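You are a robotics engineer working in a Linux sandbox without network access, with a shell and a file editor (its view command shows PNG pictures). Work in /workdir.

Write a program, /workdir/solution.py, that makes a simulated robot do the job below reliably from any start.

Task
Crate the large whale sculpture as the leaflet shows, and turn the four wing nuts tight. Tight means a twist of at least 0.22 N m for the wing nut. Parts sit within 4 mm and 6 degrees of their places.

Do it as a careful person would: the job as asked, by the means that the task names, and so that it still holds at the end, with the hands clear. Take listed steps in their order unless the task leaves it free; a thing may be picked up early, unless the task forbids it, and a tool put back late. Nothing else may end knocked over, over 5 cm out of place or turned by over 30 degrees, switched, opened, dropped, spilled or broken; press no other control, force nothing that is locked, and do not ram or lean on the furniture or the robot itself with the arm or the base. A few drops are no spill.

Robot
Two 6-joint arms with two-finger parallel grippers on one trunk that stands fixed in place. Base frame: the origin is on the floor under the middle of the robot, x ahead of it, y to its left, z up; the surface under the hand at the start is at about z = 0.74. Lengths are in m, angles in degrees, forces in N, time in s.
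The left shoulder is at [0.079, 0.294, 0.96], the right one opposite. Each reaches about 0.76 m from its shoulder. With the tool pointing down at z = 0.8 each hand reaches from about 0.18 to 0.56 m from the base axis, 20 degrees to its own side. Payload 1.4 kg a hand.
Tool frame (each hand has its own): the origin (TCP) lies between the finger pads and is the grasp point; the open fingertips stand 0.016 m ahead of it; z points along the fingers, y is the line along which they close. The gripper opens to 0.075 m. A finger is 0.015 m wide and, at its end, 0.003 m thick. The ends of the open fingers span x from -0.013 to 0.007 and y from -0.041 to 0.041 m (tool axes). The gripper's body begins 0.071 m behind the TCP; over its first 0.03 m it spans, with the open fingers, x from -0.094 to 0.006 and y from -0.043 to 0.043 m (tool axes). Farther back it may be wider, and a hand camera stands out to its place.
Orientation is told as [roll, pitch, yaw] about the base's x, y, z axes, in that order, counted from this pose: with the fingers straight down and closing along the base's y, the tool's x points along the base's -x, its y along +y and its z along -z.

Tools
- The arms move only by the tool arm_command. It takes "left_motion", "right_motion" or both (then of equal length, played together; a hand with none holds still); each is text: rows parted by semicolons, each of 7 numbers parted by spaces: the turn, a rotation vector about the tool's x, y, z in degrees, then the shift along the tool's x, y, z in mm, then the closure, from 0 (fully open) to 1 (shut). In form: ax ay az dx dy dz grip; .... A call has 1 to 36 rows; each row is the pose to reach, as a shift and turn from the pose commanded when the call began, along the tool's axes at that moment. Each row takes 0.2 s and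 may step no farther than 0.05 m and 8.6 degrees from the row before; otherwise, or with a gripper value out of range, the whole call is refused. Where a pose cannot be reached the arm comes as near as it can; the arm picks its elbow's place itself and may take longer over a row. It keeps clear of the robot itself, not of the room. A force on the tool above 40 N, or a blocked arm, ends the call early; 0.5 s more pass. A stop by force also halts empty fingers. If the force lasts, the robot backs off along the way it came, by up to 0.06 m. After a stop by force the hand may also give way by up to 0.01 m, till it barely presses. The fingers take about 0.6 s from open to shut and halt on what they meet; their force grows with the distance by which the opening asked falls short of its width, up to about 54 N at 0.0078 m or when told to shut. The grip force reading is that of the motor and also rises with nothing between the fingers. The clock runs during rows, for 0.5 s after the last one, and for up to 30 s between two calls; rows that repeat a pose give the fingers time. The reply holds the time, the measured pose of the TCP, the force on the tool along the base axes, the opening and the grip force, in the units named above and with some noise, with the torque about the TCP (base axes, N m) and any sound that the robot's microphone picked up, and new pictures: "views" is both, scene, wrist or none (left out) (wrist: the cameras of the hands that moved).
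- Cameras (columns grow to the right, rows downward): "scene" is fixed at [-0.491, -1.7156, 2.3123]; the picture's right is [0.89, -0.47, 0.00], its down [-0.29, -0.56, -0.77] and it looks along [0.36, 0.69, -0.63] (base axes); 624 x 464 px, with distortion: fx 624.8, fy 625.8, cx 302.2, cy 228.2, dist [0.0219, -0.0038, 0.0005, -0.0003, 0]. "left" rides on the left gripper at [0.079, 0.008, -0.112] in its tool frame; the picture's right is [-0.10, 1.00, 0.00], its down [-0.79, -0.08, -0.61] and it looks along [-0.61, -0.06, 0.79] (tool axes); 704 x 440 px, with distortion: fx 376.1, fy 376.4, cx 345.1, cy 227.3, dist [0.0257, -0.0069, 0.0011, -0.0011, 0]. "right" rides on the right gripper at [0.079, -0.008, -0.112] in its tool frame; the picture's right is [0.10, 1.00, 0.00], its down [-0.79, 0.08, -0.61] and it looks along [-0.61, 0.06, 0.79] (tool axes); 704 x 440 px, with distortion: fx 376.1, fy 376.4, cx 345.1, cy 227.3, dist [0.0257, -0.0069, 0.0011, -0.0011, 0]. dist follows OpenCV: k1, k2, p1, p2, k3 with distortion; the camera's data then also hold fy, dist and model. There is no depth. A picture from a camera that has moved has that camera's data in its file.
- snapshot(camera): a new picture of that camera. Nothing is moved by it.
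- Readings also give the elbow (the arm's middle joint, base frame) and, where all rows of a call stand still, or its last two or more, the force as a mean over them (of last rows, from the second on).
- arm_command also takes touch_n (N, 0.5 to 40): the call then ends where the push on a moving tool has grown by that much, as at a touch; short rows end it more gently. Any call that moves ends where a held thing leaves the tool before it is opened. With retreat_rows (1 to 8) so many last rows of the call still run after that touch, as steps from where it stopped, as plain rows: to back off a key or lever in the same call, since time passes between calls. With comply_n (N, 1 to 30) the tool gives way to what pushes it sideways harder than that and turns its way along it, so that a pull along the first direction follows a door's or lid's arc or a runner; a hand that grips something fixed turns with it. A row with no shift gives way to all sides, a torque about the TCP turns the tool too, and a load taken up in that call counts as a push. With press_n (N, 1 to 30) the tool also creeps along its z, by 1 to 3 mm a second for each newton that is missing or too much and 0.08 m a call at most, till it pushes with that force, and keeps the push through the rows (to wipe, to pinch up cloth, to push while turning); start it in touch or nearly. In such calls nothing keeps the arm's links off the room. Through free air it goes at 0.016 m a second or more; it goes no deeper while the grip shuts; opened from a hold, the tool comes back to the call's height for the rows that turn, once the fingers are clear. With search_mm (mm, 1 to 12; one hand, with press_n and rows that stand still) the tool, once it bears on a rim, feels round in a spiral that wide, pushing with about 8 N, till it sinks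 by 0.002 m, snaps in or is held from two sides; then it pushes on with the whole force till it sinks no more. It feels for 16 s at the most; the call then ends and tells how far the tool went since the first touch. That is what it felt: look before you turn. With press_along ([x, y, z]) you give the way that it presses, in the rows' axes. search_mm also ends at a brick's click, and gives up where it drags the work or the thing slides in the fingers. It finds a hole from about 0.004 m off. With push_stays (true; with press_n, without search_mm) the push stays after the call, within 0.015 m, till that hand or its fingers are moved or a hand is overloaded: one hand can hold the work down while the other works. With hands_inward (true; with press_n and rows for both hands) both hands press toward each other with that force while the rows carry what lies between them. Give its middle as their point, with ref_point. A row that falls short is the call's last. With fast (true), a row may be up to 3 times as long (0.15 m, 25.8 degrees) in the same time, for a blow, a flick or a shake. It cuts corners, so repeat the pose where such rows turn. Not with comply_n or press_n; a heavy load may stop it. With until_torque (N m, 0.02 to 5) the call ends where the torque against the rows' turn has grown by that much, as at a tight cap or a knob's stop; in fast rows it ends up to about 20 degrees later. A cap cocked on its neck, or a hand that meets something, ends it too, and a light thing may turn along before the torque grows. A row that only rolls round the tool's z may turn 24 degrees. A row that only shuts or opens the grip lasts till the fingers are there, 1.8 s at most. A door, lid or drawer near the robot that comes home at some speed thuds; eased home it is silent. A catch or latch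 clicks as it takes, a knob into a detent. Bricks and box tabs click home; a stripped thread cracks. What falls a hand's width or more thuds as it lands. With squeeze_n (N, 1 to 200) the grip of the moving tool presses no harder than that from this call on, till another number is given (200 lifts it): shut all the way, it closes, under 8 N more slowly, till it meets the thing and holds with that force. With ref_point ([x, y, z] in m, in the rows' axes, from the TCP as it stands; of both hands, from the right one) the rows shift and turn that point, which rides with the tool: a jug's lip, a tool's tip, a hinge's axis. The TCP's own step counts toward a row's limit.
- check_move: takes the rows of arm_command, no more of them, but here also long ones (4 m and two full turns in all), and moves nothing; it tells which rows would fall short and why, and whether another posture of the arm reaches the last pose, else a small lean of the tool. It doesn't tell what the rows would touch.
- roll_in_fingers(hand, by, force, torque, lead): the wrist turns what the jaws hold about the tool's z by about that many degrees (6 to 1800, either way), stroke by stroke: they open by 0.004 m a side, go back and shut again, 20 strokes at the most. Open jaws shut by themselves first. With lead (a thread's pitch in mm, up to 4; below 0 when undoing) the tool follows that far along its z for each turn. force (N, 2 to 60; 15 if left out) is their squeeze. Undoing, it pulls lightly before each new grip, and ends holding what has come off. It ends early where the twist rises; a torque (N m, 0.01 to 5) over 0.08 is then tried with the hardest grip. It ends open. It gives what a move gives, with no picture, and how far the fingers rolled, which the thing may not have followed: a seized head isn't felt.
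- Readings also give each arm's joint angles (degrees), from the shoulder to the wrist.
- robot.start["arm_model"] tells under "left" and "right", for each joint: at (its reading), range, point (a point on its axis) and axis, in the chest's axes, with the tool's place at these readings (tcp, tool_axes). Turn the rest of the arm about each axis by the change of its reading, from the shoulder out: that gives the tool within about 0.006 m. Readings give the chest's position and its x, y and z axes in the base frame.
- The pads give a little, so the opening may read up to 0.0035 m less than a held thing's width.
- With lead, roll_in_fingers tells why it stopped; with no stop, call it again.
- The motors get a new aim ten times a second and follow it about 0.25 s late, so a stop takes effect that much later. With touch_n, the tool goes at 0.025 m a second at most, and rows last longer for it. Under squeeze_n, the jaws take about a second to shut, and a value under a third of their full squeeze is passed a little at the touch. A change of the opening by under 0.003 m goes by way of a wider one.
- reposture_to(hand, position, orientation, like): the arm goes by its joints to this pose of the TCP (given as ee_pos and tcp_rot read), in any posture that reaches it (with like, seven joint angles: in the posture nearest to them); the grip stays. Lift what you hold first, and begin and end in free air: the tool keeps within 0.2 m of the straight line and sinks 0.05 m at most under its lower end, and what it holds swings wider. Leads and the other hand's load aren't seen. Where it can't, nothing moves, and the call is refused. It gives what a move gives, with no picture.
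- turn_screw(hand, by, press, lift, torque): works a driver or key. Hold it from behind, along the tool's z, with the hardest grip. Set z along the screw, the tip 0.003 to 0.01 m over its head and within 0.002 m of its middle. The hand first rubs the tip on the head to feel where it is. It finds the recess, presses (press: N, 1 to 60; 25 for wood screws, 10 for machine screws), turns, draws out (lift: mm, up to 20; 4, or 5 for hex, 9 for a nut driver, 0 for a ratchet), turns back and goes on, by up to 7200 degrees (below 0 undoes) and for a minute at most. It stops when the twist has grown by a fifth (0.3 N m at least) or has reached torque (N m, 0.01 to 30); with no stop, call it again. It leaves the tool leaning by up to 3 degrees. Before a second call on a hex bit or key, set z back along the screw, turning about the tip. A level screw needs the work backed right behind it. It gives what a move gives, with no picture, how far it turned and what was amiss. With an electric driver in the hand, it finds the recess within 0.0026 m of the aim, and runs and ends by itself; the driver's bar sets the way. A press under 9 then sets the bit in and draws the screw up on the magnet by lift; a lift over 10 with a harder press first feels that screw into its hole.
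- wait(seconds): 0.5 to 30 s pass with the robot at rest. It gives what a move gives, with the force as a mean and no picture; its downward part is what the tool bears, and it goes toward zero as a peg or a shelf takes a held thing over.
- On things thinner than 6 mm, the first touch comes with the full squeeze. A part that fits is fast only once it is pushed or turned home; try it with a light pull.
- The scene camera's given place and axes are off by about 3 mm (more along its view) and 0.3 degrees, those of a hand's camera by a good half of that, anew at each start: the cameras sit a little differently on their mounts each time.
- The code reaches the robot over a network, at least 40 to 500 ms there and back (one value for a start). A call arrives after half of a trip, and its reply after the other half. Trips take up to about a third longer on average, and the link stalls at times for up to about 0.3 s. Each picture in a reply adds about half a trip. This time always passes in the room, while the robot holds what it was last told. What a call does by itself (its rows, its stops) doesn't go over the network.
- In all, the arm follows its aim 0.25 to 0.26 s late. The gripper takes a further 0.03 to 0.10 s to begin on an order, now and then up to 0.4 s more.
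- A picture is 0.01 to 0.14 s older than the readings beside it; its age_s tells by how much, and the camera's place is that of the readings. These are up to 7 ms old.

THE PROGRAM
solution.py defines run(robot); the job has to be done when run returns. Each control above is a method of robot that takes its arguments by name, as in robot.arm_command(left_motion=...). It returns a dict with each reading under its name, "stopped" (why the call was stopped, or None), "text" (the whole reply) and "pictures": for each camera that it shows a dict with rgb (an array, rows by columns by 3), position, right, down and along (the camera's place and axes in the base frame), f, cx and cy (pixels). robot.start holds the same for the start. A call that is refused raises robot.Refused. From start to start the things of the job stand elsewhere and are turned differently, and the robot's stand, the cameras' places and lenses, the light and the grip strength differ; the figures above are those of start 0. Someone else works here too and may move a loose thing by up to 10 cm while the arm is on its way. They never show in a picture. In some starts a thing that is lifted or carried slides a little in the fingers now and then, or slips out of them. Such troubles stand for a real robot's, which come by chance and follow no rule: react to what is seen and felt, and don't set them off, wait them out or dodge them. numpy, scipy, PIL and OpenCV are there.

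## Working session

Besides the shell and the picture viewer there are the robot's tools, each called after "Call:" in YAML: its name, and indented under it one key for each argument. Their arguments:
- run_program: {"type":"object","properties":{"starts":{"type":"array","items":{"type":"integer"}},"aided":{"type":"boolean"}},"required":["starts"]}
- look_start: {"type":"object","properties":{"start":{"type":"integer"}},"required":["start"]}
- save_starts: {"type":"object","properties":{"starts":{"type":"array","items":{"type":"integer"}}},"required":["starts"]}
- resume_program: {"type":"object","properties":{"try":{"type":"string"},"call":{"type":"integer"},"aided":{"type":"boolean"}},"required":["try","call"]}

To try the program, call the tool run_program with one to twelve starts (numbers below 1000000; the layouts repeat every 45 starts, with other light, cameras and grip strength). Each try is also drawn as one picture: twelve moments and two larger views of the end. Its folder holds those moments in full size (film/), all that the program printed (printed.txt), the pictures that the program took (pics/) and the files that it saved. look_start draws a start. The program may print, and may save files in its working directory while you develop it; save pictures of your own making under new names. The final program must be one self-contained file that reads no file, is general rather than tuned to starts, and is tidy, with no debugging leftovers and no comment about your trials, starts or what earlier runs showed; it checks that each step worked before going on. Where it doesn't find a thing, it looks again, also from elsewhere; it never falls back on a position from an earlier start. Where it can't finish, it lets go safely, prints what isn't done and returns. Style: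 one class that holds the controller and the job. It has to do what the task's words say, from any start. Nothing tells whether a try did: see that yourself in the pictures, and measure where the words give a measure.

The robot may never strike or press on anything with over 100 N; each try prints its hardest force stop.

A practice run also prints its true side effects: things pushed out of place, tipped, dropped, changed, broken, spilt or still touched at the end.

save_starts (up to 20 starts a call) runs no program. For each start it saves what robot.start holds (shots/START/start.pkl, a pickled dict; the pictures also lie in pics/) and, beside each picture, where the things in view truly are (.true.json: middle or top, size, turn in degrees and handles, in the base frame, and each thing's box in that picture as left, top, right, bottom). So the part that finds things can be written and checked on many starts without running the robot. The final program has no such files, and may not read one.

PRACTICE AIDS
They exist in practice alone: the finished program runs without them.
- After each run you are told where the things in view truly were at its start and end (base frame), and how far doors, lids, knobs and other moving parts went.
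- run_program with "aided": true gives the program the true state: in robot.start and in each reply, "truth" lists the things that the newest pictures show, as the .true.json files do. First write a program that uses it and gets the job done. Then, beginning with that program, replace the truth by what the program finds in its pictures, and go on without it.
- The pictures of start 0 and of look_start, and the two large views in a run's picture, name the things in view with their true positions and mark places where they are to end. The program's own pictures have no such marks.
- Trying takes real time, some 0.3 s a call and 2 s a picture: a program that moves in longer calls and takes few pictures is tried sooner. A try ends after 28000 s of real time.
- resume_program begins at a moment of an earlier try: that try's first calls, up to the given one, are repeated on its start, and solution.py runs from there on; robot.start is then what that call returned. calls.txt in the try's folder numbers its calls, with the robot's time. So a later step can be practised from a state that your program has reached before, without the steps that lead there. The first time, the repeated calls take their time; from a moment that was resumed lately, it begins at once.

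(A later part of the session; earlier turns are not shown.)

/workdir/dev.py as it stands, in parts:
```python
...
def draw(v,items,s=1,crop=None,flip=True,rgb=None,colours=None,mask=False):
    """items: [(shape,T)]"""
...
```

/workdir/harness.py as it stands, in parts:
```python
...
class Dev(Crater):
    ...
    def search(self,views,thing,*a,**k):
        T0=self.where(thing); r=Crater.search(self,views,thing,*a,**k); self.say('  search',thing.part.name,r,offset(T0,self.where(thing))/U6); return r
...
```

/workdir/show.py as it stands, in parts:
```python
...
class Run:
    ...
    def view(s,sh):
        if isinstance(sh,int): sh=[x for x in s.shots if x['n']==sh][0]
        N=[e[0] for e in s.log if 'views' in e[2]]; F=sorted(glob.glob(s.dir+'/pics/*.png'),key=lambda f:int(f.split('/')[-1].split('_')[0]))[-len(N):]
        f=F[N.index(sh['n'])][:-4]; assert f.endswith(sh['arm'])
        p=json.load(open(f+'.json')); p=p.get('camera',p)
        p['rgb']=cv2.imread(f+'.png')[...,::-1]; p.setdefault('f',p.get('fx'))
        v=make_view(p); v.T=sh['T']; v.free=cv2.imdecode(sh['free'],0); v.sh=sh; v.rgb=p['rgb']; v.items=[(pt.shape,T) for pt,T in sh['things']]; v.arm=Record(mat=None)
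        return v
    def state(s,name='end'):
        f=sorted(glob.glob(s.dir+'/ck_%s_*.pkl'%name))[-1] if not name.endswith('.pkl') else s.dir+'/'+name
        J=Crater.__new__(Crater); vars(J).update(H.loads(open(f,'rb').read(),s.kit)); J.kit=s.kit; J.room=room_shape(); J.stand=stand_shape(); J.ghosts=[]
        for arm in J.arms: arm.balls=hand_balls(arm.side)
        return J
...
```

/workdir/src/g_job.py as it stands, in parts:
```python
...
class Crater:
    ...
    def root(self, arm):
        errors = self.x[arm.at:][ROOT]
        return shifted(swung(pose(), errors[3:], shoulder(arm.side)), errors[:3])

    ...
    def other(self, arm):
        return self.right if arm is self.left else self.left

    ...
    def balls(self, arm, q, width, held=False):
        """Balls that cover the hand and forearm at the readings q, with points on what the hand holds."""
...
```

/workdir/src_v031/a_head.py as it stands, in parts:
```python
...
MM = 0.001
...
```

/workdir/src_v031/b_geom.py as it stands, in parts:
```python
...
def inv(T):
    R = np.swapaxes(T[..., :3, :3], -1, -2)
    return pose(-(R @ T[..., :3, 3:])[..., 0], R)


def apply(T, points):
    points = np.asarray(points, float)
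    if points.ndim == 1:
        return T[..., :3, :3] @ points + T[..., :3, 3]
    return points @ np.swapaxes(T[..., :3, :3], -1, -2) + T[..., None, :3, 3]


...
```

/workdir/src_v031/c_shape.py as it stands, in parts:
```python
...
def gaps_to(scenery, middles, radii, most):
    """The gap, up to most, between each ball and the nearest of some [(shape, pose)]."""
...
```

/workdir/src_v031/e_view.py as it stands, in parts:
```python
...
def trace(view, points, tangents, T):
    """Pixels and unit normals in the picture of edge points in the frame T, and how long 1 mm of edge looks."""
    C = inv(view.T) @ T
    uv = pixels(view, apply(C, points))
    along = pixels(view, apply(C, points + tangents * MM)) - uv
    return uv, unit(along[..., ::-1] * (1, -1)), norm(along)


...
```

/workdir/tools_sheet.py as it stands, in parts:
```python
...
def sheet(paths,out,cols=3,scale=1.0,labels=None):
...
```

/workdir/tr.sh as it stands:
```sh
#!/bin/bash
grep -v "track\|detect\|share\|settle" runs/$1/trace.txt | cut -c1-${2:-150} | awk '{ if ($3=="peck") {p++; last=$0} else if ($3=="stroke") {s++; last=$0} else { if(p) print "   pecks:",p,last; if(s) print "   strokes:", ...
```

View /workdir/tmp/a.png

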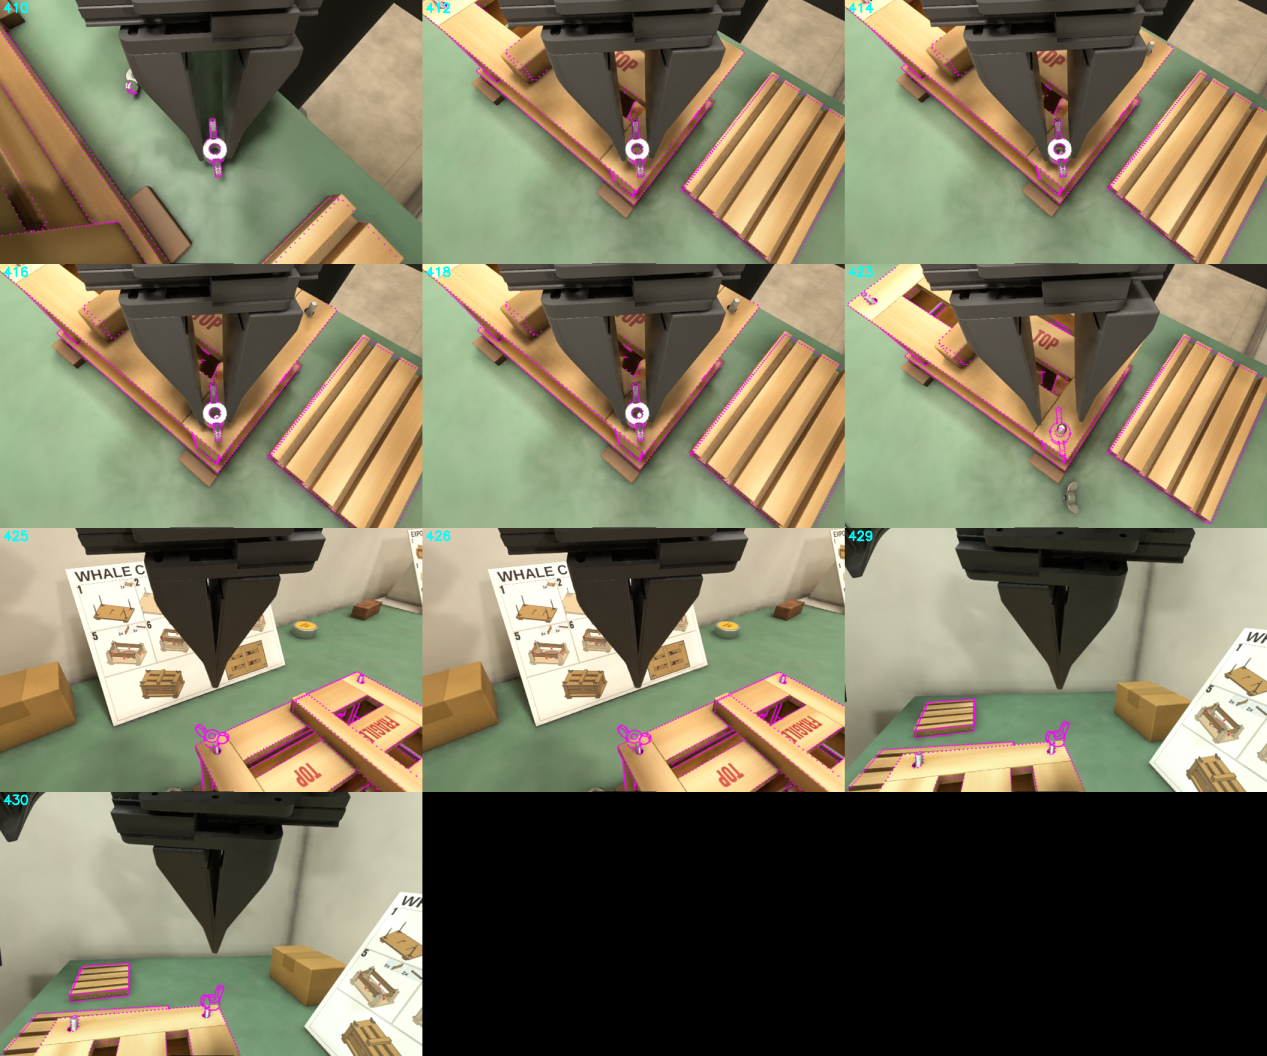

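```bash
cd /workdir && awk -F'[][ ]' '$2>=740 && $2<=757' runs/034_start59/trace.txt | grep -v "track.*base\|track.*post\|track.*lid" | cut -c1-140; python - <<'E'
from show import *
ims=[];names=[]
for r,ns in (('034_start59',None),('034_start66',[1012,1014])):
    R=Run(r)
    ns=ns or [x['n'] for x in R.shots if 744<=x['n']<=756][:4]
    for n in ns:
        v=R.view(n); ims.append(draw(v,v.items,1,None,rgb=v.rgb,mask=False)); names.append(r[-2:]+':%d'%n)
sheet(ims,'/workdir/tmp/a.png',2,0.85,names)
E
```

```text
[743 1385]   track right nut ok share 0.99 seen 88 sur 0 [ 0.    0.08  0.54  0.08  0.06 -1.04]
[743 1385] tight [ -63.  -118.   101.2] F [ 0. -0. -1.] w 52.0
[743 1385] MOVE nut (-193.9 63.4 -26.0|-0.0 0.0 174.1) r24s30/24:6.4 pinch [ 0.  0. 13.] to (-63.0 118.0 106.9|0.0 0.0 0.0)
[747 1409]   track right nut ok share 0.96 seen 59 sur 0 [-0.2   0.43 -0.46  0.12  0.   -0.07]
[748 1410] settle 2.93 in 1
[751 1413] settle 0.94 in 2
[752 1414] grip w 14.9
[752 1414] TROUBLE RuntimeError('the nut is not in the fingers') pick
[756 1424] detect nut 0.3s
[756 1424] detect nut 0.7s
```

View /workdir/tmp/a.png

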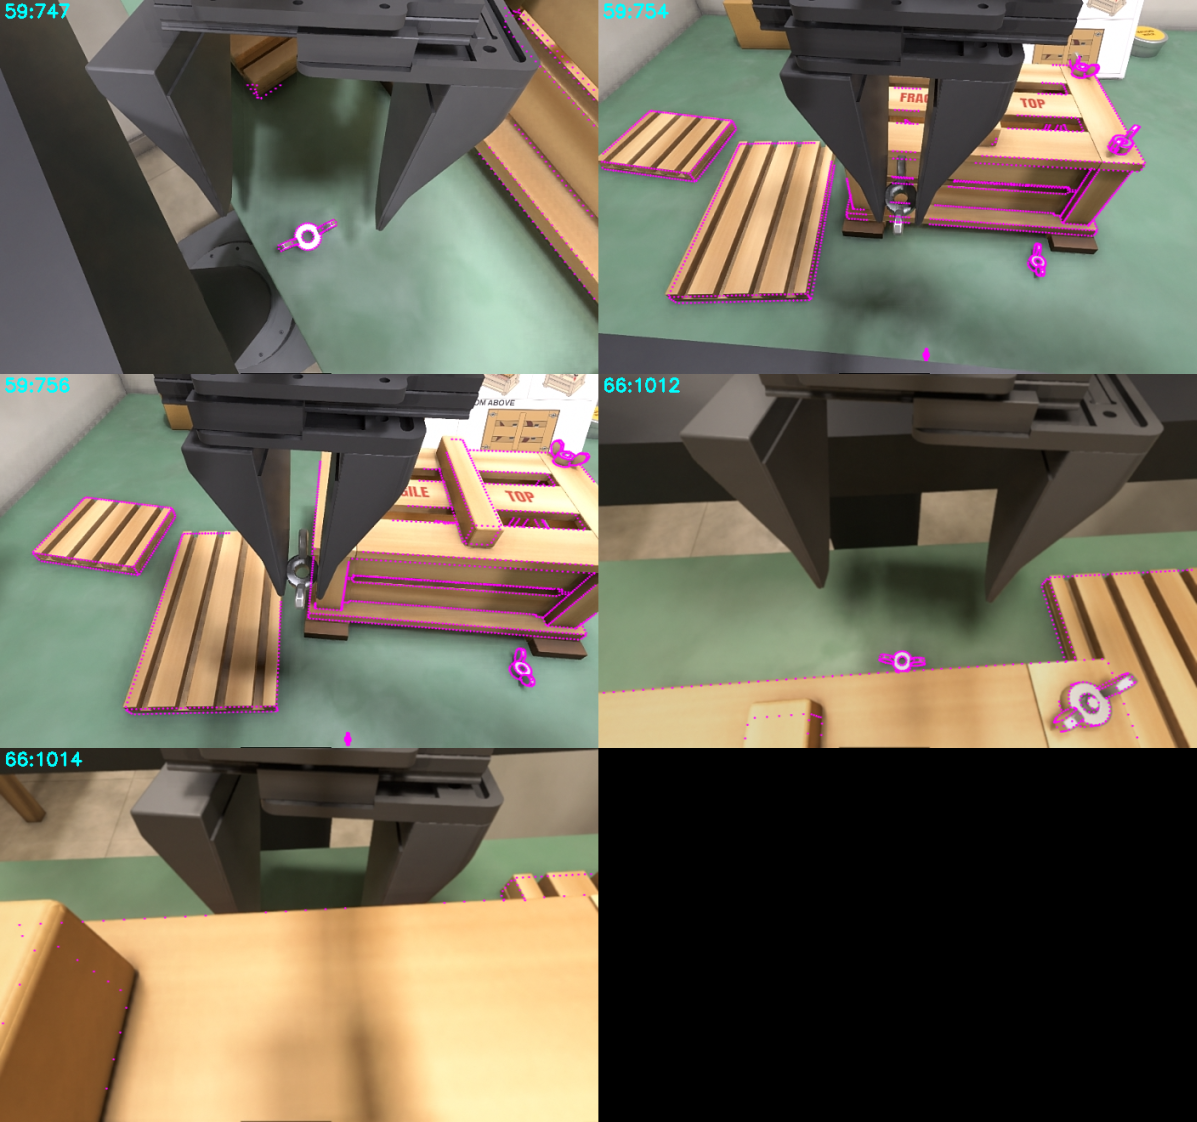

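```bash
cd /workdir && cat > t_short.py <<'E'
from show import *
def Q(r,name): return np.radians(np.delete(r[name+'_joint angles'],2))
for name in ('034_start46','034_start50'):
    R=Run(name); J=R.state()
    for n,control,a,r,tools,aims in R.log:
        if 'out of reach' in r['text'] or 'blocked' in r['text']:
            arm=J.left if 'left_motion' in a else J.right; o=J.other(arm)
            for x in J.arms: x.q=Q(r,x.name); x.width=r[x.name+'_gripper_width']; x.held=None
            m,rad=J.balls(arm,arm.q,arm.width); m2,rad2=J.balls(o,o.q,o.width)
            D=cdist(m,m2)-rad[:,None]-rad2; i,j=np.unravel_index(D.argmin(),D.shape)
            g=gaps_to([(J.stand,J.root(arm))],m,rad,0.1); k=g.argmin()
            print(name[-2:],n,arm.name,np.degrees(arm.q).round(0),'other',np.degrees(o.q).round(0),'apart %.0f'%(D.min()/MM),i-len(m),j-len(m2),'stand %.0f'%(g.min()/MM),k-len(m),apply(inv(J.root(arm)),m[k]).round(3),[l for l in r['text'].split('\n') if 'out of reach' in l or 'blocked' in l][0][60:120])
E
python t_short.py; ./tr.sh 034_start50 170 | grep -v STOPPED | tail -42 | head -30
```

```text
46 231 left [ 77. -12.  95.  64. 111.  28.] other [ 54.  50.  74.  49. 101.  54.] apart 60 -52 -2 stand 61 -7 [0.13 0.01 1.28] w 32 (row 32: the arm would meet the other arm; short by 0.0
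46 240 right [ 54.  54.  42.  76. 101.  55.] other [ 77. -13.  95.  64. 111.  28.] apart 51 -2 -32 stand 100 -107 [0.34 0.14 0.88] ow 22 (row 22: the arm would meet the other arm; short by 0.
46 241 right [ 54.  54.  42.  76. 101.  55.] other [ 77. -13.  95.  64. 111.  28.] apart 51 -2 -32 stand 100 -107 [0.34 0.14 0.88] ow 1 (row 1: the arm would meet the other arm; short by 0.01
46 242 right [ 54.  54.  42.  76. 101.  55.] other [ 77. -13.  95.  64. 111.  28.] apart 52 -2 -32 stand 100 -107 [0.34 0.14 0.88] ow 1 (row 1: the arm would meet the other arm; short by 0.01
46 243 right [ 54.  54.  42.  76. 101.  55.] other [ 77. -13.  95.  64. 111.  28.] apart 52 -2 -32 stand 100 -107 [0.34 0.14 0.88] ow 1 (row 1: the arm would meet the other arm; short by 0.01
46 244 right [ 54.  54.  42.  76. 101.  55.] other [ 77. -13.  95.  64. 111.  28.] apart 52 -2 -32 stand 100 -107 [0.34 0.14 0.88] ow 1 (row 1: the arm would meet the other arm; short by 0.01
46 245 right [ 54.  54.  42.  76. 101.  55.] other [ 77. -13.  95.  64. 111.  28.] apart 51 -2 -32 stand 100 -107 [0.34 0.14 0.88] ow 1 (row 1: the arm would meet the other arm; short by 0.01
46 246 right [ 54.  54.  42.  76. 101.  55.] other [ 77. -13.  95.  64. 111.  28.] apart 51 -2 -32 stand 100 -107 [0.34 0.14 0.88] ow 1 (row 1: the arm would meet the other arm; short by 0.01
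50 810 right [ 65.  36. 101.  42.  90. -15.] other [  5.  -1.  95.  67.  42. -68.] apart 106 -7 -106 stand 2 -41 [0.18 0.01 0.84] ow 1 (row 1: the arm would meet the robot's body; short by 0
50 819 right [ 65.  35. 101.  42.  90. -15.] other [ -8. -22. 106.  78.  90.   0.] apart 168 -7 -106 stand 5 -41 [0.18 0.01 0.85] ow 2 (row 2: the arm would meet the robot's body; short by 0
50 820 right [ 65.  35. 101.  42.  90. -15.] other [ -8. -22. 106.  78.  90.   0.] apart 168 -7 -106 stand 5 -41 [0.18 0.01 0.85] ow 1 (row 1: the arm would meet the robot's body; short by 0
50 821 right [ 65.  35. 101.  42.  90. -15.] other [ -8. -22. 106.  78.  90.   0.] apart 168 -7 -106 stand 5 -41 [0.18 0.01 0.85] ow 1 (row 1: the arm would meet the robot's body; short by 0
50 828 right [ 65.  37. 101.  40.  89. -15.] other [ -8. -22. 106.  78.  90.   0.] apart 170 -7 -106 stand 4 -41 [0.18 0.02 0.83] ow 2 (row 2: the arm would meet the robot's body; short by 0
50 835 right [ 65.  36. 100.  44.  89. -15.] other [ -8. -22. 106.  78.  90.   0.] apart 168 -7 -106 stand 5 -41 [0.18 0.01 0.85] r the robot's body); the commanded pose is now the measured 
50 839 right [ 65.  39. 102.  37.  90. -15.] other [ -8. -22. 106.  78.  90.   0.] apart 176 -7 -106 stand 5 -41 [0.18 0.02 0.82] ow 4 (row 4: the arm would meet the robot's body; short by 0
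50 840 right [ 65.  39. 102.  37.  90. -15.] other [ -8. -22. 106.  78.  90.   0.] apart 176 -7 -106 stand 5 -41 [0.18 0.02 0.82] ow 1 (row 1: the arm would meet the robot's body; short by 0
[780 1572] twist 0.02 of 0.48 [-0.4 -0.8  1. ] [ 0.2 -0.  -1.1] F [-1. -0. -0.] w 13.7
[781 1573] twist 0.06 of 0.48 [-0.6 -0.8  1. ] [ 0.3 -0.1 -0.8] F [-1.  1.  0.] w 13.7
[782 1574] twist 0.09 of 0.48 [-0.5 -0.8  1. ] [ 0.4 -0.1 -1.2] F [-2. -1. -0.] w 13.7
[783 1575] twist 0.05 of 0.48 [-0.5 -0.5  0.9] [ 0.3 -0.2 -0.8] F [-1. -0. -0.] w 13.7
[784 1576] twist 0.05 of 0.48 [-0.5 -0.6  0.8] [ 0.3 -0.1 -0.9] F [-2.  1. -0.] w 13.7
[785 1578] twist 0.02 of 0.48 [-0.5 -0.6  0.7] [ 0.4 -0.1 -1.1] F [-1. -1. -0.] w 13.7
[786 1579] twist 0.04 of 0.48 [-0.8 -0.9  0.9] [ 0.5 -0.  -1.1] F [1. 0. 0.] w 13.7
[787 1580] twist 0.06 of 0.48 [-0.9 -1.   1. ] [ 0.4 -0.1 -1. ] F [3. 1. 1.] w 13.7
[788 1581] twist 0.05 of 0.48 [-0.7 -1.   1.3] [ 0.5 -0.2 -0.8] F [ 1. -0. -0.] w 13.7
[789 1582] twist 0.06 of 0.48 [-0.8 -1.1  1.3] [ 0.5 -0.2 -1. ] F [ 0. -0. -1.] w 13.7
[790 1584] twist 0.03 of 0.48 [-1.  -0.9  1.2] [ 0.5 -0.1 -0.9] F [1. 1. 0.] w 13.7
[791 1585] twist 0.03 of 0.48 [-1.5 -0.4  1.2] [ 0.6 -0.3 -0.9] F [ 1. -1.  1.] w 13.7
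[792 1586] twist 0.02 of 0.48 [-1.6 -0.4  1.2] [ 0.6 -0.1 -1.2] F [ 0. -1.  1.] w 13.7
[793 1587] twist 0.06 of 0.48 [-1.5 -0.4  1.2] [ 0.4 -0.4 -1. ] F [2. 1. 0.] w 13.7
[794 1588] twist 0.05 of 0.48 [-1.5 -0.7  1.2] [ 0.5 -0.3 -1.2] F [2. 1. 1.] w 13.7
   strokes: 2 [799 1611] stroke 102.0 0.17 False [-2.6 -0.6  0.5] [ 0.4 -0.4 -1. ] F [ 1.  0. -0.] w 13.9
   strokes: 1 [801 1619] stroke 101.6 0.68 True [-0.9  0.6  0.1] [1.2 0.4 1.4] F [-1.  2.  1.] w 14.1
[805 1624] tight [ -63.2 -117.7  101. ] F [-0.  0. -1.] w 52.0
[805 1624] MOVE nut (-188.1 121.3 -25.8|-0.0 -0.0 113.3) r0s30/0:4.6 pinch [0. 0. 6.] to (-63.0 118.0 106.9|0.0 0.0 0.0)
[810 1635] SHORT ["right hand out of reach, approached as far as the arm can: row 1 (row 1: the arm would meet the robot's body; short by 0.017 m and 2.0 degrees)"]
[811 1636] TROUBLE RuntimeError('the hand met something on its way to the nut') carry
[816 1648] MOVE nut (-188.2 121.2 -25.5|0.0 -0.0 113.7) r0s30/0:4.5 pinch [0. 0. 6.] to (-63.0 118.0 106.9|0.0 0.0 0.0)
[819 1656] SHORT ["right hand out of reach, approached as far as the arm can: row 2 (row 2: the arm would meet the robot's body; short by 0.004 m and 0.0 degrees)"]
[820 1657] SHORT ["right hand out of reach, approached as far as the arm can: row 1 (row 1: the arm would meet the robot's body; short by 0.014 m and 2.0 degrees)"]
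[821 1658] SHORT ["right hand out of reach, approached as far as the arm can: row 1 (row 1: the arm would meet the robot's body; short by 0.016 m and 2.0 degrees)"]
[821 1658] TROUBLE RuntimeError('the hand met something on its way to the nut') carry
[825 1666] MOVE nut (-188.3 121.2 -25.6|0.1 -0.0 113.5) r0s30/0:4.5 pinch [0. 0. 6.] to (-63.0 118.0 106.9|0.0 0.0 0.0)
[828 1674] SHORT ["right hand out of reach, approached as far as the arm can: row 2 (row 2: the arm would meet the robot's body; short by 0.005 m and 0.0 degrees)"]
[829 1675] TROUBLE RuntimeError('the hand met something on its way to the nut') carry
[834 1685] MOVE nut (-188.3 121.3 -25.6|0.1 -0.0 113.5) r0s30/0:4.6 pinch [0. 0. 6.] to (-63.0 118.0 106.9|0.0 0.0 0.0)
```

```bash
cd /workdir && cat > t_truth.py <<'E'
from show import *
# t_truth.py run name n0 n1 : truth entries in crate frame
R=Run(sys.argv[1]); last=None
for n,control,a,r,tools,aims in R.log:
    if int(sys.argv[3])<=n<=int(sys.argv[4]) and r.get('truth'):
        s=[{k:v for k,v in t.items() if k not in('name','size','box','boxes','handles')} for t in r['truth'] if sys.argv[2] in t['name']]
        if s and s!=last: print(n,s)
        last=s or last
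E
python t_truth.py 034_start49 "long slat" 278 292 | cut -c1-700; ./tr.sh 034_start66 170 | awk -F'[][ ]' '$2>=125 && $2<=200' | grep -v search; python t_truth.py 034_start66 "post" 140 152 | cut -c1-700
```

```text
278 [{'centre': [0.445, -0.062, 0.788], 'yaw': -90.0, 'tilt': 0, 'foot_top_z': [0.766, 0.81]}, {'centre': [0.454, 0.194, 0.768], 'yaw': -2.0, 'tilt': 0, 'foot_top_z': [0.746, 0.79]}, {'centre': [0.453, 0.16, 0.768], 'yaw': -2.0, 'tilt': 0, 'foot_top_z': [0.746, 0.79]}, {'centre': [0.57, -0.064, 0.867], 'yaw': 90.0, 'tilt': 6, 'foot_top_z': [0.845, 0.89]}]
279 [{'centre': [0.445, -0.062, 0.788], 'yaw': -90.0, 'tilt': 0, 'foot_top_z': [0.766, 0.81]}, {'centre': [0.454, 0.194, 0.768], 'yaw': -2.0, 'tilt': 0, 'foot_top_z': [0.746, 0.79]}, {'centre': [0.453, 0.16, 0.768], 'yaw': -2.0, 'tilt': 0, 'foot_top_z': [0.746, 0.79]}, {'centre': [0.57, -0.064, 0.867], 'yaw': 90.0, 'tilt': 6, 'foot_top_z': [0.844, 0.89]}]
280 [{'centre': [0.445, -0.062, 0.788], 'yaw': -90.0, 'tilt': 0, 'foot_top_z': [0.766, 0.81]}, {'centre': [0.454, 0.194, 0.768], 'yaw': -2.0, 'tilt': 0, 'foot_top_z': [0.746, 0.79]}, {'centre': [0.453, 0.16, 0.768], 'yaw': -2.0, 'tilt': 0, 'foot_top_z': [0.746, 0.79]}, {'centre': [0.571, -0.063, 0.867], 'yaw': 90.0, 'tilt': 6, 'foot_top_z': [0.844, 0.89]}]
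281 [{'centre': [0.445, -0.062, 0.788], 'yaw': -90.0, 'tilt': 0, 'foot_top_z': [0.766, 0.81]}, {'centre': [0.454, 0.194, 0.768], 'yaw': -2.0, 'tilt': 0, 'foot_top_z': [0.746, 0.79]}, {'centre': [0.453, 0.16, 0.768], 'yaw': -2.0, 'tilt': 0, 'foot_top_z': [0.746, 0.79]}, {'centre': [0.572, -0.064, 0.822], 'yaw': 90.0, 'tilt': 8, 'foot_top_z': [0.785, 0.86]}]
[129 313] grip w 27.8
[142 338] bottom [ 0.2 -0.   0.4] [0.2 0.1 0. ] F [-2.  2.  0.] w 27.6
[146 343] left [ 0.2 -0.1  0.3] [ 0.5 -0.  -0.4] F [-0. -0. -1.] w 35.5
[146 343] MOVE post (117.4 -418.9 -27.3|-0.2 0.4 21.0) r36/36:0.3 pinch [ 0.   0.  47.5] to (63.0 -118.0 -4.8|0.0 0.0 90.0)
[148 349] TROUBLE RuntimeError('something near the post has moved') carry
[153 360] MOVE post (-97.2 -176.4 -26.7|-0.0 -0.0 38.7) r12/12:0.5 pinch [ 0.  0. 65.] to (63.0 -118.0 -4.8|0.0 0.0 90.0)
[159 377] grip w 27.6
[172 404] bottom [ 0.1 -0.7 -0.5] [-0.2 -0.2 -0.1] F [0. 1. 4.] w 27.6
[176 409] left [ 0.2  0.2 -0.3] [-0.1  0.1 -0.3] F [ 0.  0. -1.] w 35.5
[176 409] MOVE post (62.5 -236.1 -26.2|0.2 0.0 -147.9) r42/42:0.3 pinch [ 0.   0.  47.5] to (-63.0 118.0 -4.8|0.0 0.0 -90.0)
[184 425] grip w 27.1
[197 452] bottom [-1.2  0.5  1.6] [-0.1  0.4  0. ] F [-1. -1.  1.] w 27.1
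140 [{'centre': [0.471, 0.107, 0.921], 'yaw': -180.0, 'tilt': 1, 'foot_top_z': [0.873, 0.968]}, {'centre': [0.582, -0.412, 0.754], 'yaw': 101.0, 'tilt': 90, 'foot_top_z': [0.74, 0.768]}, {'centre': [0.47, -0.249, 0.787], 'yaw': -148.0, 'tilt': 0, 'foot_top_z': [0.74, 0.835]}, {'centre': [0.311, -0.188, 0.787], 'yaw': 39.0, 'tilt': 0, 'foot_top_z': [0.74, 0.835]}]
141 [{'centre': [0.471, 0.107, 0.92], 'yaw': -180.0, 'tilt': 1, 'foot_top_z': [0.873, 0.968]}, {'centre': [0.582, -0.412, 0.754], 'yaw': 101.0, 'tilt': 90, 'foot_top_z': [0.74, 0.768]}, {'centre': [0.47, -0.249, 0.787], 'yaw': -148.0, 'tilt': 0, 'foot_top_z': [0.74, 0.835]}, {'centre': [0.311, -0.188, 0.787], 'yaw': 39.0, 'tilt': 0, 'foot_top_z': [0.74, 0.835]}]
142 [{'centre': [0.471, 0.106, 0.809], 'yaw': -180.0, 'tilt': 1, 'foot_top_z': [0.761, 0.856]}, {'centre': [0.582, -0.412, 0.754], 'yaw': 101.0, 'tilt': 90, 'foot_top_z': [0.74, 0.768]}, {'centre': [0.47, -0.249, 0.787], 'yaw': -148.0, 'tilt': 0, 'foot_top_z': [0.74, 0.835]}, {'centre': [0.311, -0.188, 0.787], 'yaw': 39.0, 'tilt': 0, 'foot_top_z': [0.74, 0.835]}]
143 [{'centre': [0.472, 0.107, 0.808], 'yaw': -180.0, 'tilt': 0, 'foot_top_z': [0.761, 0.856]}, {'centre': [0.582, -0.412, 0.754], 'yaw': 101.0, 'tilt': 90, 'foot_top_z': [0.74, 0.768]}, {'centre': [0.47, -0.249, 0.787], 'yaw': -148.0, 'tilt': 0, 'foot_top_z': [0.74, 0.835]}, {'centre': [0.311, -0.188, 0.787], 'yaw': 39.0, 'tilt': 0, 'foot_top_z': [0.74, 0.835]}]
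```

```bash
cd /workdir && cat > t_sum.py <<'E'
import sys,re,glob
for d in sorted(glob.glob('runs/%s_start*'%sys.argv[1])):
    out=[];cur=None
    for l in open(d+'/trace.txt'):
        w=l.split()
        if len(w)<3 or l[0]!='[': continue
        if w[2]=='MOVE':
            m=re.search(r'MOVE (\w+).*?\) (\S+) pinch',l); cur=[m[1][:2],m[2].split(':')[0],0,0,'',0]; out.append(cur)
        elif cur is None: continue
        elif w[2]=='dip': cur[2]+=1
        elif w[2]=='peck': cur[2]+=1
        elif w[2]=='left': cur[3]+=1
        elif w[2]=='stroke': cur[5]+=1
        elif w[2]=='TROUBLE': cur[4]+='!'
    print(d[-8:],' '.join('%s:%s#%d%s%s%s'%(c[0],c[1],c[2]-(c[0] in('po','li','nu') and c[2]>0),'?'*(c[3]-1),'(%d)'%c[5] if c[5] else '',c[4]) for c in out))
E
python t_sum.py 034; python - <<'E'
from show import *
R=Run('034_start66'); last=None
for n,control,a,r,tools,aims in R.log[:142]:
    for t in r.get('truth') or []:
        if 'post' in t['name'] and t['centre'][1]<-0.35:
            s=(t['centre'],t['tilt'])
            if s!=last: print(n,r['clock'],s,prev)
            last=s
    prev=n if r.get('truth') and any('post' in t['name'] and t['centre'][1]<-0.35 for t in r['truth']) else globals().get('prev')
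E
```

```text
_start45 cr:l0/0#2 cr:r6/6#2 wh:l6s12/6#0 po:r42/42#1 po:r18/18#1 po:l0/0#0! po:l0/0#1!
_start46 cr:r0/0#1 cr:r18/18#1 wh:r36/36#0 po:l42/42#1 po:r12/12#1 po:r18/18#1 po:r6/6#2 lo:r6/6#2 lo:r12/12#0! lo:r12/12#0! lo:r12/12#0! lo:r12/12#0! lo:r12/12#0! lo:r12/12#0! lo:r12/12#0! lo:r12/12#0!
_start47 cr:r30/30#1 po:r42*#0 cr:r48s12R*#0 cr:r12/12#1 wh:l41/42#0 nu:r30R*#0 po:l48/48#1 po:r18/18#1 po:r18/18#1 po:r48s12/48#1 lo:r24/24#1 lo:r1/0#2 sh:l25/24#1 sh:r54/54v56#2? lo:r30/30#5 lo:r6/6#6 sh:l18/18#2 sh:l18><77,44/42#0! sh:r6/6#1 li:r54/54#1 nu:r18/18#1(13) nu:r30/30#1(17) nu:r0/0#1(12) nu:r0/0#1(13)
_start48 cr:r18/18#1 cr:r18/18#1 wh:r36/36#0 po:r12/12#1 po:r24/24#1 po:r30/30#1 po:r42/42#1 lo:r0/0#1 lo:r0/0#1 sh:l24/24#1 sh:l12><92,50/30#0! sh:r24/24#1 lo:r12/12#8! lo:r0/0#1 lo:r18/18#4 sh:l18/18#1 sh:l18><74,47/42#1 li:r6/6#1 nu:r6/6#1(13) nu:r18/18#1(13)! nu:r0/0#4(13) nu:l6/6#1(13)
_start49 cr:r12/12#2 cr:r54s12/54#1 wh:l37*#0 wh:l42/42#0 po:r30/30#1 po:r18/18#1 po:r48/48#1 po:l78*#0 po:l42/42#1 lo:l24/24#1 lo:r54/54v78L#2??!
_start50 cr:r6/6#1 cr:r12/12#1 wh:l30/30#0 po:r18/18#1 po:r42/42#1 po:r18/18#1 po:l42/42#1 lo:r12/12#3 lo:r0/0#1 sh:l1/0v38#1 sh:l36><59,56/30#2 lo:r18/18#1 lo:l12/12#1 sh:l0/0#2 sh:l36><59,44/42#1 li:r6/6#1 nu:r12/12#1(13) nu:r0s15/0#2(13) nu:r0s30/0#0! nu:r0s30/0#0! nu:r0s30/0#0! nu:r0s30/0#0! nu:r0s30/0#0! nu:r0/0#24!!!
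_start52 cr:l30/30#1 cr:l50s15/48#1 wh:l36/36#0 po:l42/42#1 po:r30/30#1 po:r36/36#1 po:r24/24#1 lo:l42/42v19#1 lo:l12/12#1 sh:l24/24#1 sh:l48/48v38#1 lo:l42/42#1 lo:l12/12#1 sh:l6/6#1 sh:l48/48#1 li:r12/12#1 nu:l18/18#2??!
_start54 cr:l6/6#1 cr:l42/42#2 wh:l17/17#0? po:l42/42#1 po:r48/48#1 po:r42/42#1 po:r6/6#1 lo:r12/12#0! lo:r12/12#0! lo:r12/12#0! lo:r12/12#0! lo:r12/12#0! lo:r12/12#0! lo:r12/12#0! lo:r12/12#0!
_start56 cr:r19s15/12#1 cr:r54s24/54#2 wh:l36*#0 wh:l36/36#0 po:r48/48#1 po:r24/24#1 po:r18/18#1 po:r12/12#1 lo:r18/18v19#1 lo:r6/6#1 sh:l30/30#1 sh:l12><83,56/30#1 lo:r24/24#1 lo:l30/30#1 sh:l18/18#1 sh:l18><77,44/42#1 li:r6/6#1 nu:r12/12#1(12) nu:r0/0#6(12) nu:r18/18#1(13) nu:l24s15/24#1(18)
_start59 cr:r12/12#1 cr:r6/6#1 wh:l17/17#0 po:r36/36#1 po:r12/12#1 po:r42/42#1 po:r0/0#1 lo:r12/12#1 lo:l12/12#2 sh:l24/24#2 sh:l54/54v56#1? lo:l36/36v16#1 lo:l6/6#1 sh:l6/6#1 sh:l54/54v16#1 li:r0/0#2 nu:r0/0#1(13) nu:r0/0#5(13) nu:r24s30/24#0!!
_start60 cr:r0/0#2 cr:r24/24#1 wh:l36*#0 wh:r36/36#0 po:r18/18#1 po:r36/36#1 po:r6/6#1 po:r30/30#1 lo:r0/0#8! lo:r0/0#2 lo:r0/0#1 sh:l18/18v56#1 sh:l12><83,56/30#2 lo:r6/6#1 lo:r12/12#8 sh:l18/18#1 sh:l24><71,44/42#1 li:r0/0#1 nu:r0/0#1(12) nu:r0/0#2(13) nu:r0/0#2(13)!
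_start66 cr:r12/12#2 cr:l15s15/0#1 wh:l23/23#0 po:l42/42#1 po:r36/36#0! po:r12/12#1 po:r42/42#1 po:r48/42#1 lo:l18/18#1 lo:l12/12#1 sh:l24/24#1 sh:l42/42v19#2 lo:l30/30#1? lo:l6/6#3 sh:l6/6#1 sh:l42/42#1 li:r7/6#1 nu:l6/6#2(13) nu:r0s15/0#2(13) nu:r12/12#1(13) nu:r6/6#0! nu:r6/6#0! nu:r6/6#0! nu:r6/6#0! nu:r6/6#0! nu:r6/6#0! nu:r6/6#0! nu:r6/6#0!Traceback (most recent call last):
  File "<stdin>", line 7, in <module>
NameError: name 'prev' is not defined
```

```bash
cd /workdir && python - <<'E'
from show import *
R=Run('034_start66'); last=None; prev=0
for n,control,a,r,tools,aims in R.log[:142]:
    for t in r.get('truth') or []:
        if 'post' in t['name'] and t['centre'][1]<-0.35:
            s=(t['centre'],t['tilt'])
            if s!=last: print(n,r['clock'],s,prev)
            last=s; prev=n
E
for s in 48 60 47; do echo == $s; ./tr.sh 034_start$s 170 | awk '/MOVE long/{f=1} /MOVE (short|lid|post)/{f=0} f' | grep "MOVE\|dip\|felt" | sed 's/w [0-9.]*$//; s/^\[\([0-9]*\) [0-9]*\]/\1/; s/  */ /g' | awk '/felt/{sub(/^[0-9]* felt/,""); sub(/F.*/,""); f=$0; next} /dip/{print $0, " felt" f; next} {print}' ; done
```

```text
1 3.2 ([0.528, -0.429, 0.787], 0) 0
34 107.6 ([0.582, -0.412, 0.754], 90) 33
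== 48
189 MOVE long slat (-64.8 199.8 -20.5|0.3 -0.1 0.0) r0/0:0.7 pinch [ 0. 0. 30.] to (63.0 0.0 0.0|0.0 0.0 90.0)
203 dip (-1, 1) [ -1.9 0.9 -15.1] [ -2. 0.3 -20.4] F [-2. 0. -1.]   felt [ -1.3 0.7 -16.6] [ -1.3 -0.1 -17.7] 
207 MOVE long slat (-63.6 232.8 -20.4|0.3 -0.1 -0.1) r0/0:0.5 pinch [ 0. 0. 30.] to (-63.0 0.0 0.0|0.0 0.0 90.0)
223 dip (-1, -1) [ -1.7 0.2 -14.9] [ -1.7 -0.3 -15.1] F [ 2. 0. -0.]   felt [ -1.5 -0.4 -14. ] [ -1.5 -1. -14. ] 
304 MOVE long slat (-64.7 266.3 -19.8|0.3 -0.1 -0.0) r12/12:0.0 pinch [ 0. 0. 30.] to (63.0 0.0 44.0|0.0 0.0 90.0)
323 dip (-1, 1) [-3.2 1.2 -2.8] [-3.2 2.2 -4. ] F [-3. -2. 3.]   felt [-0.9 1.9 -5.4] [-0.9 1.9 -3. ] 
330 dip (1, 1) [-1.2 4.4 -4.7] [-1.2 3.8 -3.2] F [-3. -2. 3.]   felt [-0.7 4.2 -4.9] [-0.7 4.4 -3.7] 
337 dip (-1, 1) [-5.1 5.3 -2.6] [ -5.3 2.8 -11.4] F [-3. -1. 2.]   felt [-4.9 5.2 -2.7] [ -5. 3.3 -10.7] 
344 dip (1, 1) [ 3.3 6.6 -6.3] [ 3.2 8.2 -2.7] F [-3. -1. 2.]   felt [ 2.2 6.2 -5.7] [ 2.2 7.6 -3.1] 
351 dip (-1, 1) [ 0.7 4.6 -5.2] [ 0.7 4.4 -2.8] F [-3. -2. 3.]   felt [ 1.3 4.5 -5.3] [ 1.3 5.1 -2.8] 
358 dip (1, 1) [-3.4 6.3 -2.9] [ -3.5 2.6 -10.2] F [-3. -0. 2.]   felt [-2.8 5.9 -3.5] [-2.9 2.9 -9.4] 
365 dip (-1, 1) [-6.2 4.4 -2.8] [ -6.4 1.8 -11.5] F [-3. -0. 2.]   felt [-5.6 4.4 -2.9] [ -5.8 2. -10.5] 
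372 dip (1, 1) [-2.9 5.7 -3.2] [-3. 2.1 -9.9] F [-3. -0. 2.]   felt [-2.4 5.3 -3.4] [-2.5 2.5 -8.8] 
381 MOVE long slat (-155.6 -297.2 -25.6|0.0 -0.0 -90.1) r0/0:0.0 pinch [ 0. 0. 30.] to (63.0 0.0 44.0|0.0 0.0 90.0)
397 dip (1, 1) [ -0.5 -0.4 -14.9] [ -0.5 -0.8 -17.3] F [-2. -1. -0.]   felt [ -1.9 0.1 -14.5] [ -2. -0.6 -16.9] 
402 MOVE long slat (-64.1 300.5 -19.8|0.3 -0.0 -0.0) r18/18:0.1 pinch [ 0. 0. 30.] to (-63.0 0.0 44.0|0.0 0.0 90.0)
417 dip (1, 1) [-5.9 5.7 -0.9] [ -6.6 3.4 -17.6] F [-2. 1. 3.]   felt [-5. 5.1 -6.5] [ -5.1 3.1 -11.4] 
422 dip (-1, -1) [ 5.8 -10.3 -7.4] [ 5.7 -9.2 -0.6] F [ 2. -1. 3.]   felt [ 5.5 -10. -8. ] [ 5.4 -9. -1.2] 
427 dip (1, -1) [ 0.6 -4.8 -2.9] [ 0.6 -4.2 -5.5] F [1. 1. 4.]   felt [ 0.7 -5. -4.6] [ 0.7 -3.9 -4.8] 
432 dip (-1, 1) [ -0.7 0.2 -12.6] [ -0.8 -0.1 -15.9] F [-1. 0. -1.]   felt [ -0.9 0.1 -13.1] [ -0.9 -0.3 -15.4] 
== 60
247 MOVE long slat (-94.7 234.8 -21.2|0.4 -0.1 0.2) r0/0:0.5 pinch [ 0. 0. 30.] to (63.0 0.0 0.0|0.0 0.0 90.0)
262 dip (1, 1) [-0.3 2. -4.5] [-0.3 0.8 -8.3] F [-2. 0. 2.]   felt [-0.3 1.4 -5.2] [-0.4 0.6 -7.7] 
267 dip (-1, 1) [-6.5 7.1 -3.8] [ -6.6 7.9 -11.5] F [-3. -0. 2.]   felt [-6.4 6.4 -4.6] [ -6.5 7.2 -11.2] 
272 dip (1, 1) [-4.3 7.5 -4. ] [ -4.5 7.5 -11.6] F [-3. -0. 2.]   felt [-4. 6.9 -5.2] [ -4.1 7.1 -11.2] 
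277 dip (-1, 1) [-6.1 6.7 -3.1] [ -6.3 7.7 -10.7] F [-3. -0. 2.]   felt [-5.9 6.2 -4.2] [ -6. 7.2 -10.4] 
282 dip (1, 1) [-4.5 8.7 -2.7] [ -4.6 9.2 -11. ] F [-3. 0. 2.]   felt [-4.3 8.2 -4.3] [ -4.4 8.8 -10.4] 
287 dip (-1, 1) [-4.4 3.6 -2.5] [-4.6 5.2 -9.9] F [-3. 0. 3.]   felt [-3.9 3.3 -3.9] [-4. 4.8 -9.2] 
292 dip (1, 1) [ 7.2 4. -9.4] [ 7.1 7.3 -3.6] F [-3. -1. 2.]   felt [ 6.1 3.7 -9.6] [ 6. 6.9 -4. ] 
297 dip (-1, 1) [-4.7 2.1 -2.3] [-4.9 4.2 -9.9] F [-3. 0. 3.]   felt [-4.6 1.9 -3.5] [-4.7 3.9 -9.3] 
306 MOVE long slat (-95.7 268.6 -21.0|0.4 -0.1 0.1) r0/0:0.5 pinch [ 0. 0. 30.] to (63.0 0.0 0.0|0.0 0.0 90.0)
323 dip (1, 1) [-4.5 4.2 -3.1] [-4.7 4.5 -9.9] F [-3. 0. 3.]   felt [-4.5 3.7 -3.9] [-4.5 4. -9. ] 
328 dip (-1, 1) [ -0.7 -0.9 -11.3] [ -0.8 1.3 -19.1] F [-2. -0. -0.]   felt [ -0.5 0.2 -14.4] [ -0.5 1. -16.2] 
332 MOVE long slat (-95.1 200.0 -21.4|0.4 -0.1 0.1) r0/0:0.7 pinch [ 0. 0. 30.] to (-63.0 0.0 0.0|0.0 0.0 90.0)
347 dip (1, 1) [ 0.9 -0.3 -14.6] [ 0.9 -0. -13.8] F [-2. -1. -1.]   felt [ 0.4 -0.4 -14.2] [ 0.4 -0.3 -13.7] 
417 MOVE long slat (-179.9 -96.1 -25.8|-0.0 0.0 89.7) r6/6:0.0 pinch [ 0. 0. 30.] to (63.0 0.0 44.0|0.0 0.0 90.0)
433 dip (1, 1) [ 0.8 -1.7 -12.7] [ 0.8 -0. -13.1] F [-2. -1. -1.]   felt [ 1.1 -1. -13.9] [ 1. 0.4 -14.5] 
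438 MOVE long slat (-96.2 302.2 -20.6|0.3 -0.1 0.1) r12/12:0.0 pinch [ 0. 0. 30.] to (-63.0 0.0 44.0|0.0 0.0 90.0)
454 dip (1, 1) [-4.6 5.7 -2.3] [ -5.2 3.3 -17.4] F [-2. 1. 3.]   felt [-4.4 3.9 -6.4] [ -4.5 2.2 -11.2] 
459 dip (-1, -1) [-3.5 -9.2 -2.2] [ -3.5 -11. -2.9] F [ 1. -1. 5.]   felt [-3.1 -8.6 -3.1] [ -3.1 -10.5 -2.9] 
464 dip (1, -1) [ 6.5 -9.9 -8.2] [ 6.4 -11.4 -0.1] F [ 2. -1. 2.]   felt [ 6.3 -9.7 -8. ] [ 6.1 -11.4 -0.5] 
469 dip (-1, 1) [-1.6 -0.3 -4.6] [ -2.1 1.5 -19.5] F [-1. -0. -1.]   felt [ -0.7 -0.4 -13.3] [ -0.7 1.5 -14.9] 
474 dip (1, 1) [-2.1 3.4 -2.9] [ -2.3 1.4 -11.9] F [-2. 0. 2.]   felt [-2.2 2.7 -5.4] [-2.2 2.2 -9.2] 
479 dip (-1, -1) [ -2.7 -12. -3.2] [ -2.8 -10.9 -8.5] F [2. 0. 3.]   felt [ -2.8 -11.1 -4.5] [ -2.8 -11.3 -7. ] 
484 dip (1, -1) [-2.6 -3.7 3.9] [ -3.4 -5.1 -15.1] F [1. 1. 4.]   felt [ 0.4 -3.7 -6.5] [ 0.4 -4.6 -6.4] 
489 dip (-1, 1) [ -0.9 -0.1 -12.4] [ -0.9 0.1 -12.5] F [-1. 0. -0.]   felt [ -0.9 0.1 -12.2] [ -0.9 0.2 -12.8] 
== 47
248 MOVE long slat (-91.4 274.3 -24.9|0.4 0.3 0.5) r24/24:2.2 pinch [-25. 0. 30.] to (63.0 0.0 0.0|0.0 0.0 90.0)
265 dip (-1, 1) [ -0.9 0.3 -16.2] [ -1. 0.3 -12.6] F [-3. -0. -1.]   felt [ -1.5 1. -16. ] [ -1.5 1.2 -16.2] 
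269 MOVE long slat (-84.8 202.3 -25.2|0.5 0.2 0.6) r1/0:0.2 pinch [ 0. 0. 30.] to (-63.0 0.0 0.0|0.0 0.0 90.0)
285 dip (-1, 1) [ 5.3 3. -7.3] [ 5.2 5.7 -0.9] F [-2. -1. 2.]   felt [ 3.6 2.8 -8. ] [ 3.6 5. -2.7] 
292 dip (1, 1) [ -0.9 0.3 -14.1] [ -0.9 -0.1 -15.6] F [-1. -0. -0.]   felt [ -1.5 0.4 -14.2] [ -1.5 0.4 -15.8] 
345 MOVE long slat (-90.8 306.4 -24.2|0.3 0.2 0.5) r30/30:0.1 pinch [ 0. 0. 30.] to (63.0 0.0 44.0|0.0 0.0 90.0)
364 dip (-1, 1) [-9. 7.1 -4.8] [ -9.2 4.6 -13.2] F [-3. -0. 3.]   felt [-10.3 6.2 -3.8] [-10.5 3.3 -12.2] 
369 dip (1, 1) [ -4.5 17.9 -13.5] [ -4.6 14. -19.7] F [-4. -1. -0.]   felt [ -4.3 16.6 -13.4] [ -4.4 13.3 -18.9] 
374 dip (-1, 1) [-5.6 8. -3.6] [ -5.7 6.5 -10.1] F [-3. -0. 2.]   felt [-5.1 7.2 -4.6] [-5.2 5.8 -9.8] 
379 dip (1, 1) [ 0.9 3.3 -2.2] [ 0.8 0.4 -6.8] F [-3. 1. 3.]   felt [ 0.9 2.9 -2.9] [ 0.9 0.7 -5.9] 
385 dip (-1, 1) [ -1.8 0.8 -14.9] [ -1.8 0.3 -17.1] F [-3. -0. -1.]   felt [ -1.7 1.2 -14.4] [ -1.7 0.3 -16.8] 
389 MOVE long slat (-89.2 237.1 -23.9|0.4 0.2 0.5) r6/6:0.0 pinch [ 0. 0. 30.] to (-63.0 0.0 44.0|0.0 0.0 90.0)
403 dip (1, 1) [ -5.3 17.7 -10.2] [ -5.5 12.8 -18.1] F [-4. -0. -0.]   felt [ -4.5 17.8 -12.6] [ -4.6 12.9 -16.5] 
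408 dip (-1, 1) [-6. 7.5 -3.3] [ -6.2 6.1 -12.6] F [-3. -0. 2.]   felt [-5.3 8.4 -4.9] [ -5.4 6.7 -11.4] 
413 dip (-1, -1) [-1.8 -1. -4.8] [-1.9 -0.9 -7.4] F [2. 2. 3.]   felt [-2.3 -1.7 -4.7] [-2.3 -2.4 -6.9] 
418 dip (1, -1) [ 6.1 -7.4 -15.4] [ 5.6 -8.4 -0.7] F [ 2. -0. 2.]   felt [ 5.1 -7.8 -10.6] [ 4.9 -8.7 -2.8] 
423 dip (1, 1) [ 7. 3.5 -9.3] [ 6.8 7.4 -0.5] F [-2. -1. 3.]   felt [ 5.8 3.5 -7.5] [ 5.7 6.9 -2.3] 
428 dip (-1, 1) [ 0.3 2. -13.7] [ 0.3 1.8 -12.5] F [-2. -0. -0.]   felt [ 0.2 0.1 -13.4] [ 0.2 1.5 -13.9] 
```

```bash
cd /workdir && python - <<'E'
from show import *
for name,ns in (('034_start48',(323,330,337,344,351,417,422,427)),('034_start60',(262,267,292,459))):
    R=Run(name)
    for n,control,a,r,tools,aims in R.log:
        if n in ns:
            print(n,[(t['centre'],t['yaw'],t['tilt'],t['foot_top_z']) for t in r['truth'] if 'long' in t['name'] and t['centre'][2]>0.85], [(t['centre'],t['tilt'],t['foot_top_z'][1]) for t in r['truth'] if 'post' in t['name'] and t['centre'][0]>0.4][:2])
R=Run('034_start66')
for n,control,a,r,tools,aims in R.log[28:36]: print(n,r['clock'],list(a)[:3],r['left_ee_pos'],r['right_ee_pos'],r['right_elbow'])
E
python zoom.py long 034_start48:329,330,350,351 raw size=600 cols=2 pad=0.6
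```

```text
323 [([0.471, -0.157, 0.877], 90.0, 1, [0.854, 0.9])] [([0.471, -0.28, 0.808], 0, 0.856), ([0.471, -0.044, 0.808], 0, 0.856)]
330 [([0.468, -0.157, 0.877], 90.0, 1, [0.853, 0.901])] [([0.471, -0.28, 0.809], 0, 0.856), ([0.472, -0.044, 0.809], 0, 0.856)]
337 [([0.468, -0.16, 0.874], 89.0, 2, [0.848, 0.901])] [([0.472, -0.28, 0.809], 0, 0.856), ([0.471, -0.043, 0.809], 0, 0.856)]
344 [([0.465, -0.153, 0.877], 90.0, 1, [0.853, 0.901])] [([0.471, -0.28, 0.808], 0, 0.856), ([0.471, -0.043, 0.809], 0, 0.856)]
351 [([0.468, -0.157, 0.877], 90.0, 1, [0.854, 0.9])] [([0.471, -0.28, 0.809], 0, 0.856), ([0.471, -0.044, 0.808], 0, 0.856)]
417 [([0.34, -0.167, 0.871], 89.0, 4, [0.841, 0.901])] [([0.471, -0.279, 0.808], 0, 0.856), ([0.471, -0.043, 0.808], 0, 0.856)]
422 [([0.354, -0.157, 0.876], 91.0, 2, [0.851, 0.901])] [([0.471, -0.279, 0.808], 0, 0.856), ([0.471, -0.043, 0.808], 0, 0.856)]
427 [([0.348, -0.161, 0.875], 91.0, 2, [0.85, 0.901])] [([0.471, -0.279, 0.808], 0, 0.856), ([0.471, -0.043, 0.808], 0, 0.856)]
262 [([0.471, -0.163, 0.875], -90.0, 2, [0.849, 0.901])] [([0.473, -0.045, 0.809], 0, 0.856), ([0.473, -0.281, 0.809], 1, 0.856)]
267 [([0.465, -0.169, 0.874], -90.0, 3, [0.847, 0.901])] [([0.473, -0.045, 0.808], 0, 0.856), ([0.473, -0.281, 0.809], 1, 0.856)]
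292 [([0.467, -0.157, 0.875], -89.0, 2, [0.849, 0.901])] [([0.473, -0.045, 0.809], 1, 0.856), ([0.473, -0.281, 0.808], 0, 0.856)]
459 [([0.356, -0.167, 0.877], 90.0, 2, [0.854, 0.901])] [([0.473, -0.045, 0.808], 0, 0.856), ([0.472, -0.281, 0.808], 0, 0.856)]
29 91.4 ['left_motion'] [0.5168, 0.0961, 0.9587] [0.2461, -0.3266, 1.0454] [-0.0181, -0.2904, 1.2015]
30 92.3 ['views', 'left_motion'] [0.5168, 0.096, 0.9588] [0.2461, -0.3266, 1.0454] [-0.0181, -0.2904, 1.2015]
31 96.0 ['left_motion'] [0.2503, 0.3266, 1.0483] [0.246, -0.3265, 1.0454] [-0.0181, -0.2904, 1.2015]
32 100.5 ['right_motion'] [0.2502, 0.3266, 1.0481] [0.5021, -0.4714, 0.8184] [0.2499, -0.4184, 1.1272]
33 101.5 ['views', 'right_motion'] [0.2502, 0.3266, 1.0481] [0.5016, -0.4711, 0.8177] [0.2499, -0.4184, 1.1272]
34 107.6 ['right_motion'] [0.25, 0.3267, 1.0479] [0.5827, -0.1064, 0.8734] [0.2714, -0.2416, 1.136]
35 108.9 ['right_motion'] [0.2495, 0.3266, 1.0482] [0.5824, -0.0712, 0.8819] [0.2657, -0.2286, 1.1372]
36 109.9 ['views', 'right_motion'] [0.2495, 0.3266, 1.0482] [0.5825, -0.0712, 0.8824] [0.2657, -0.2286, 1.1372]
```

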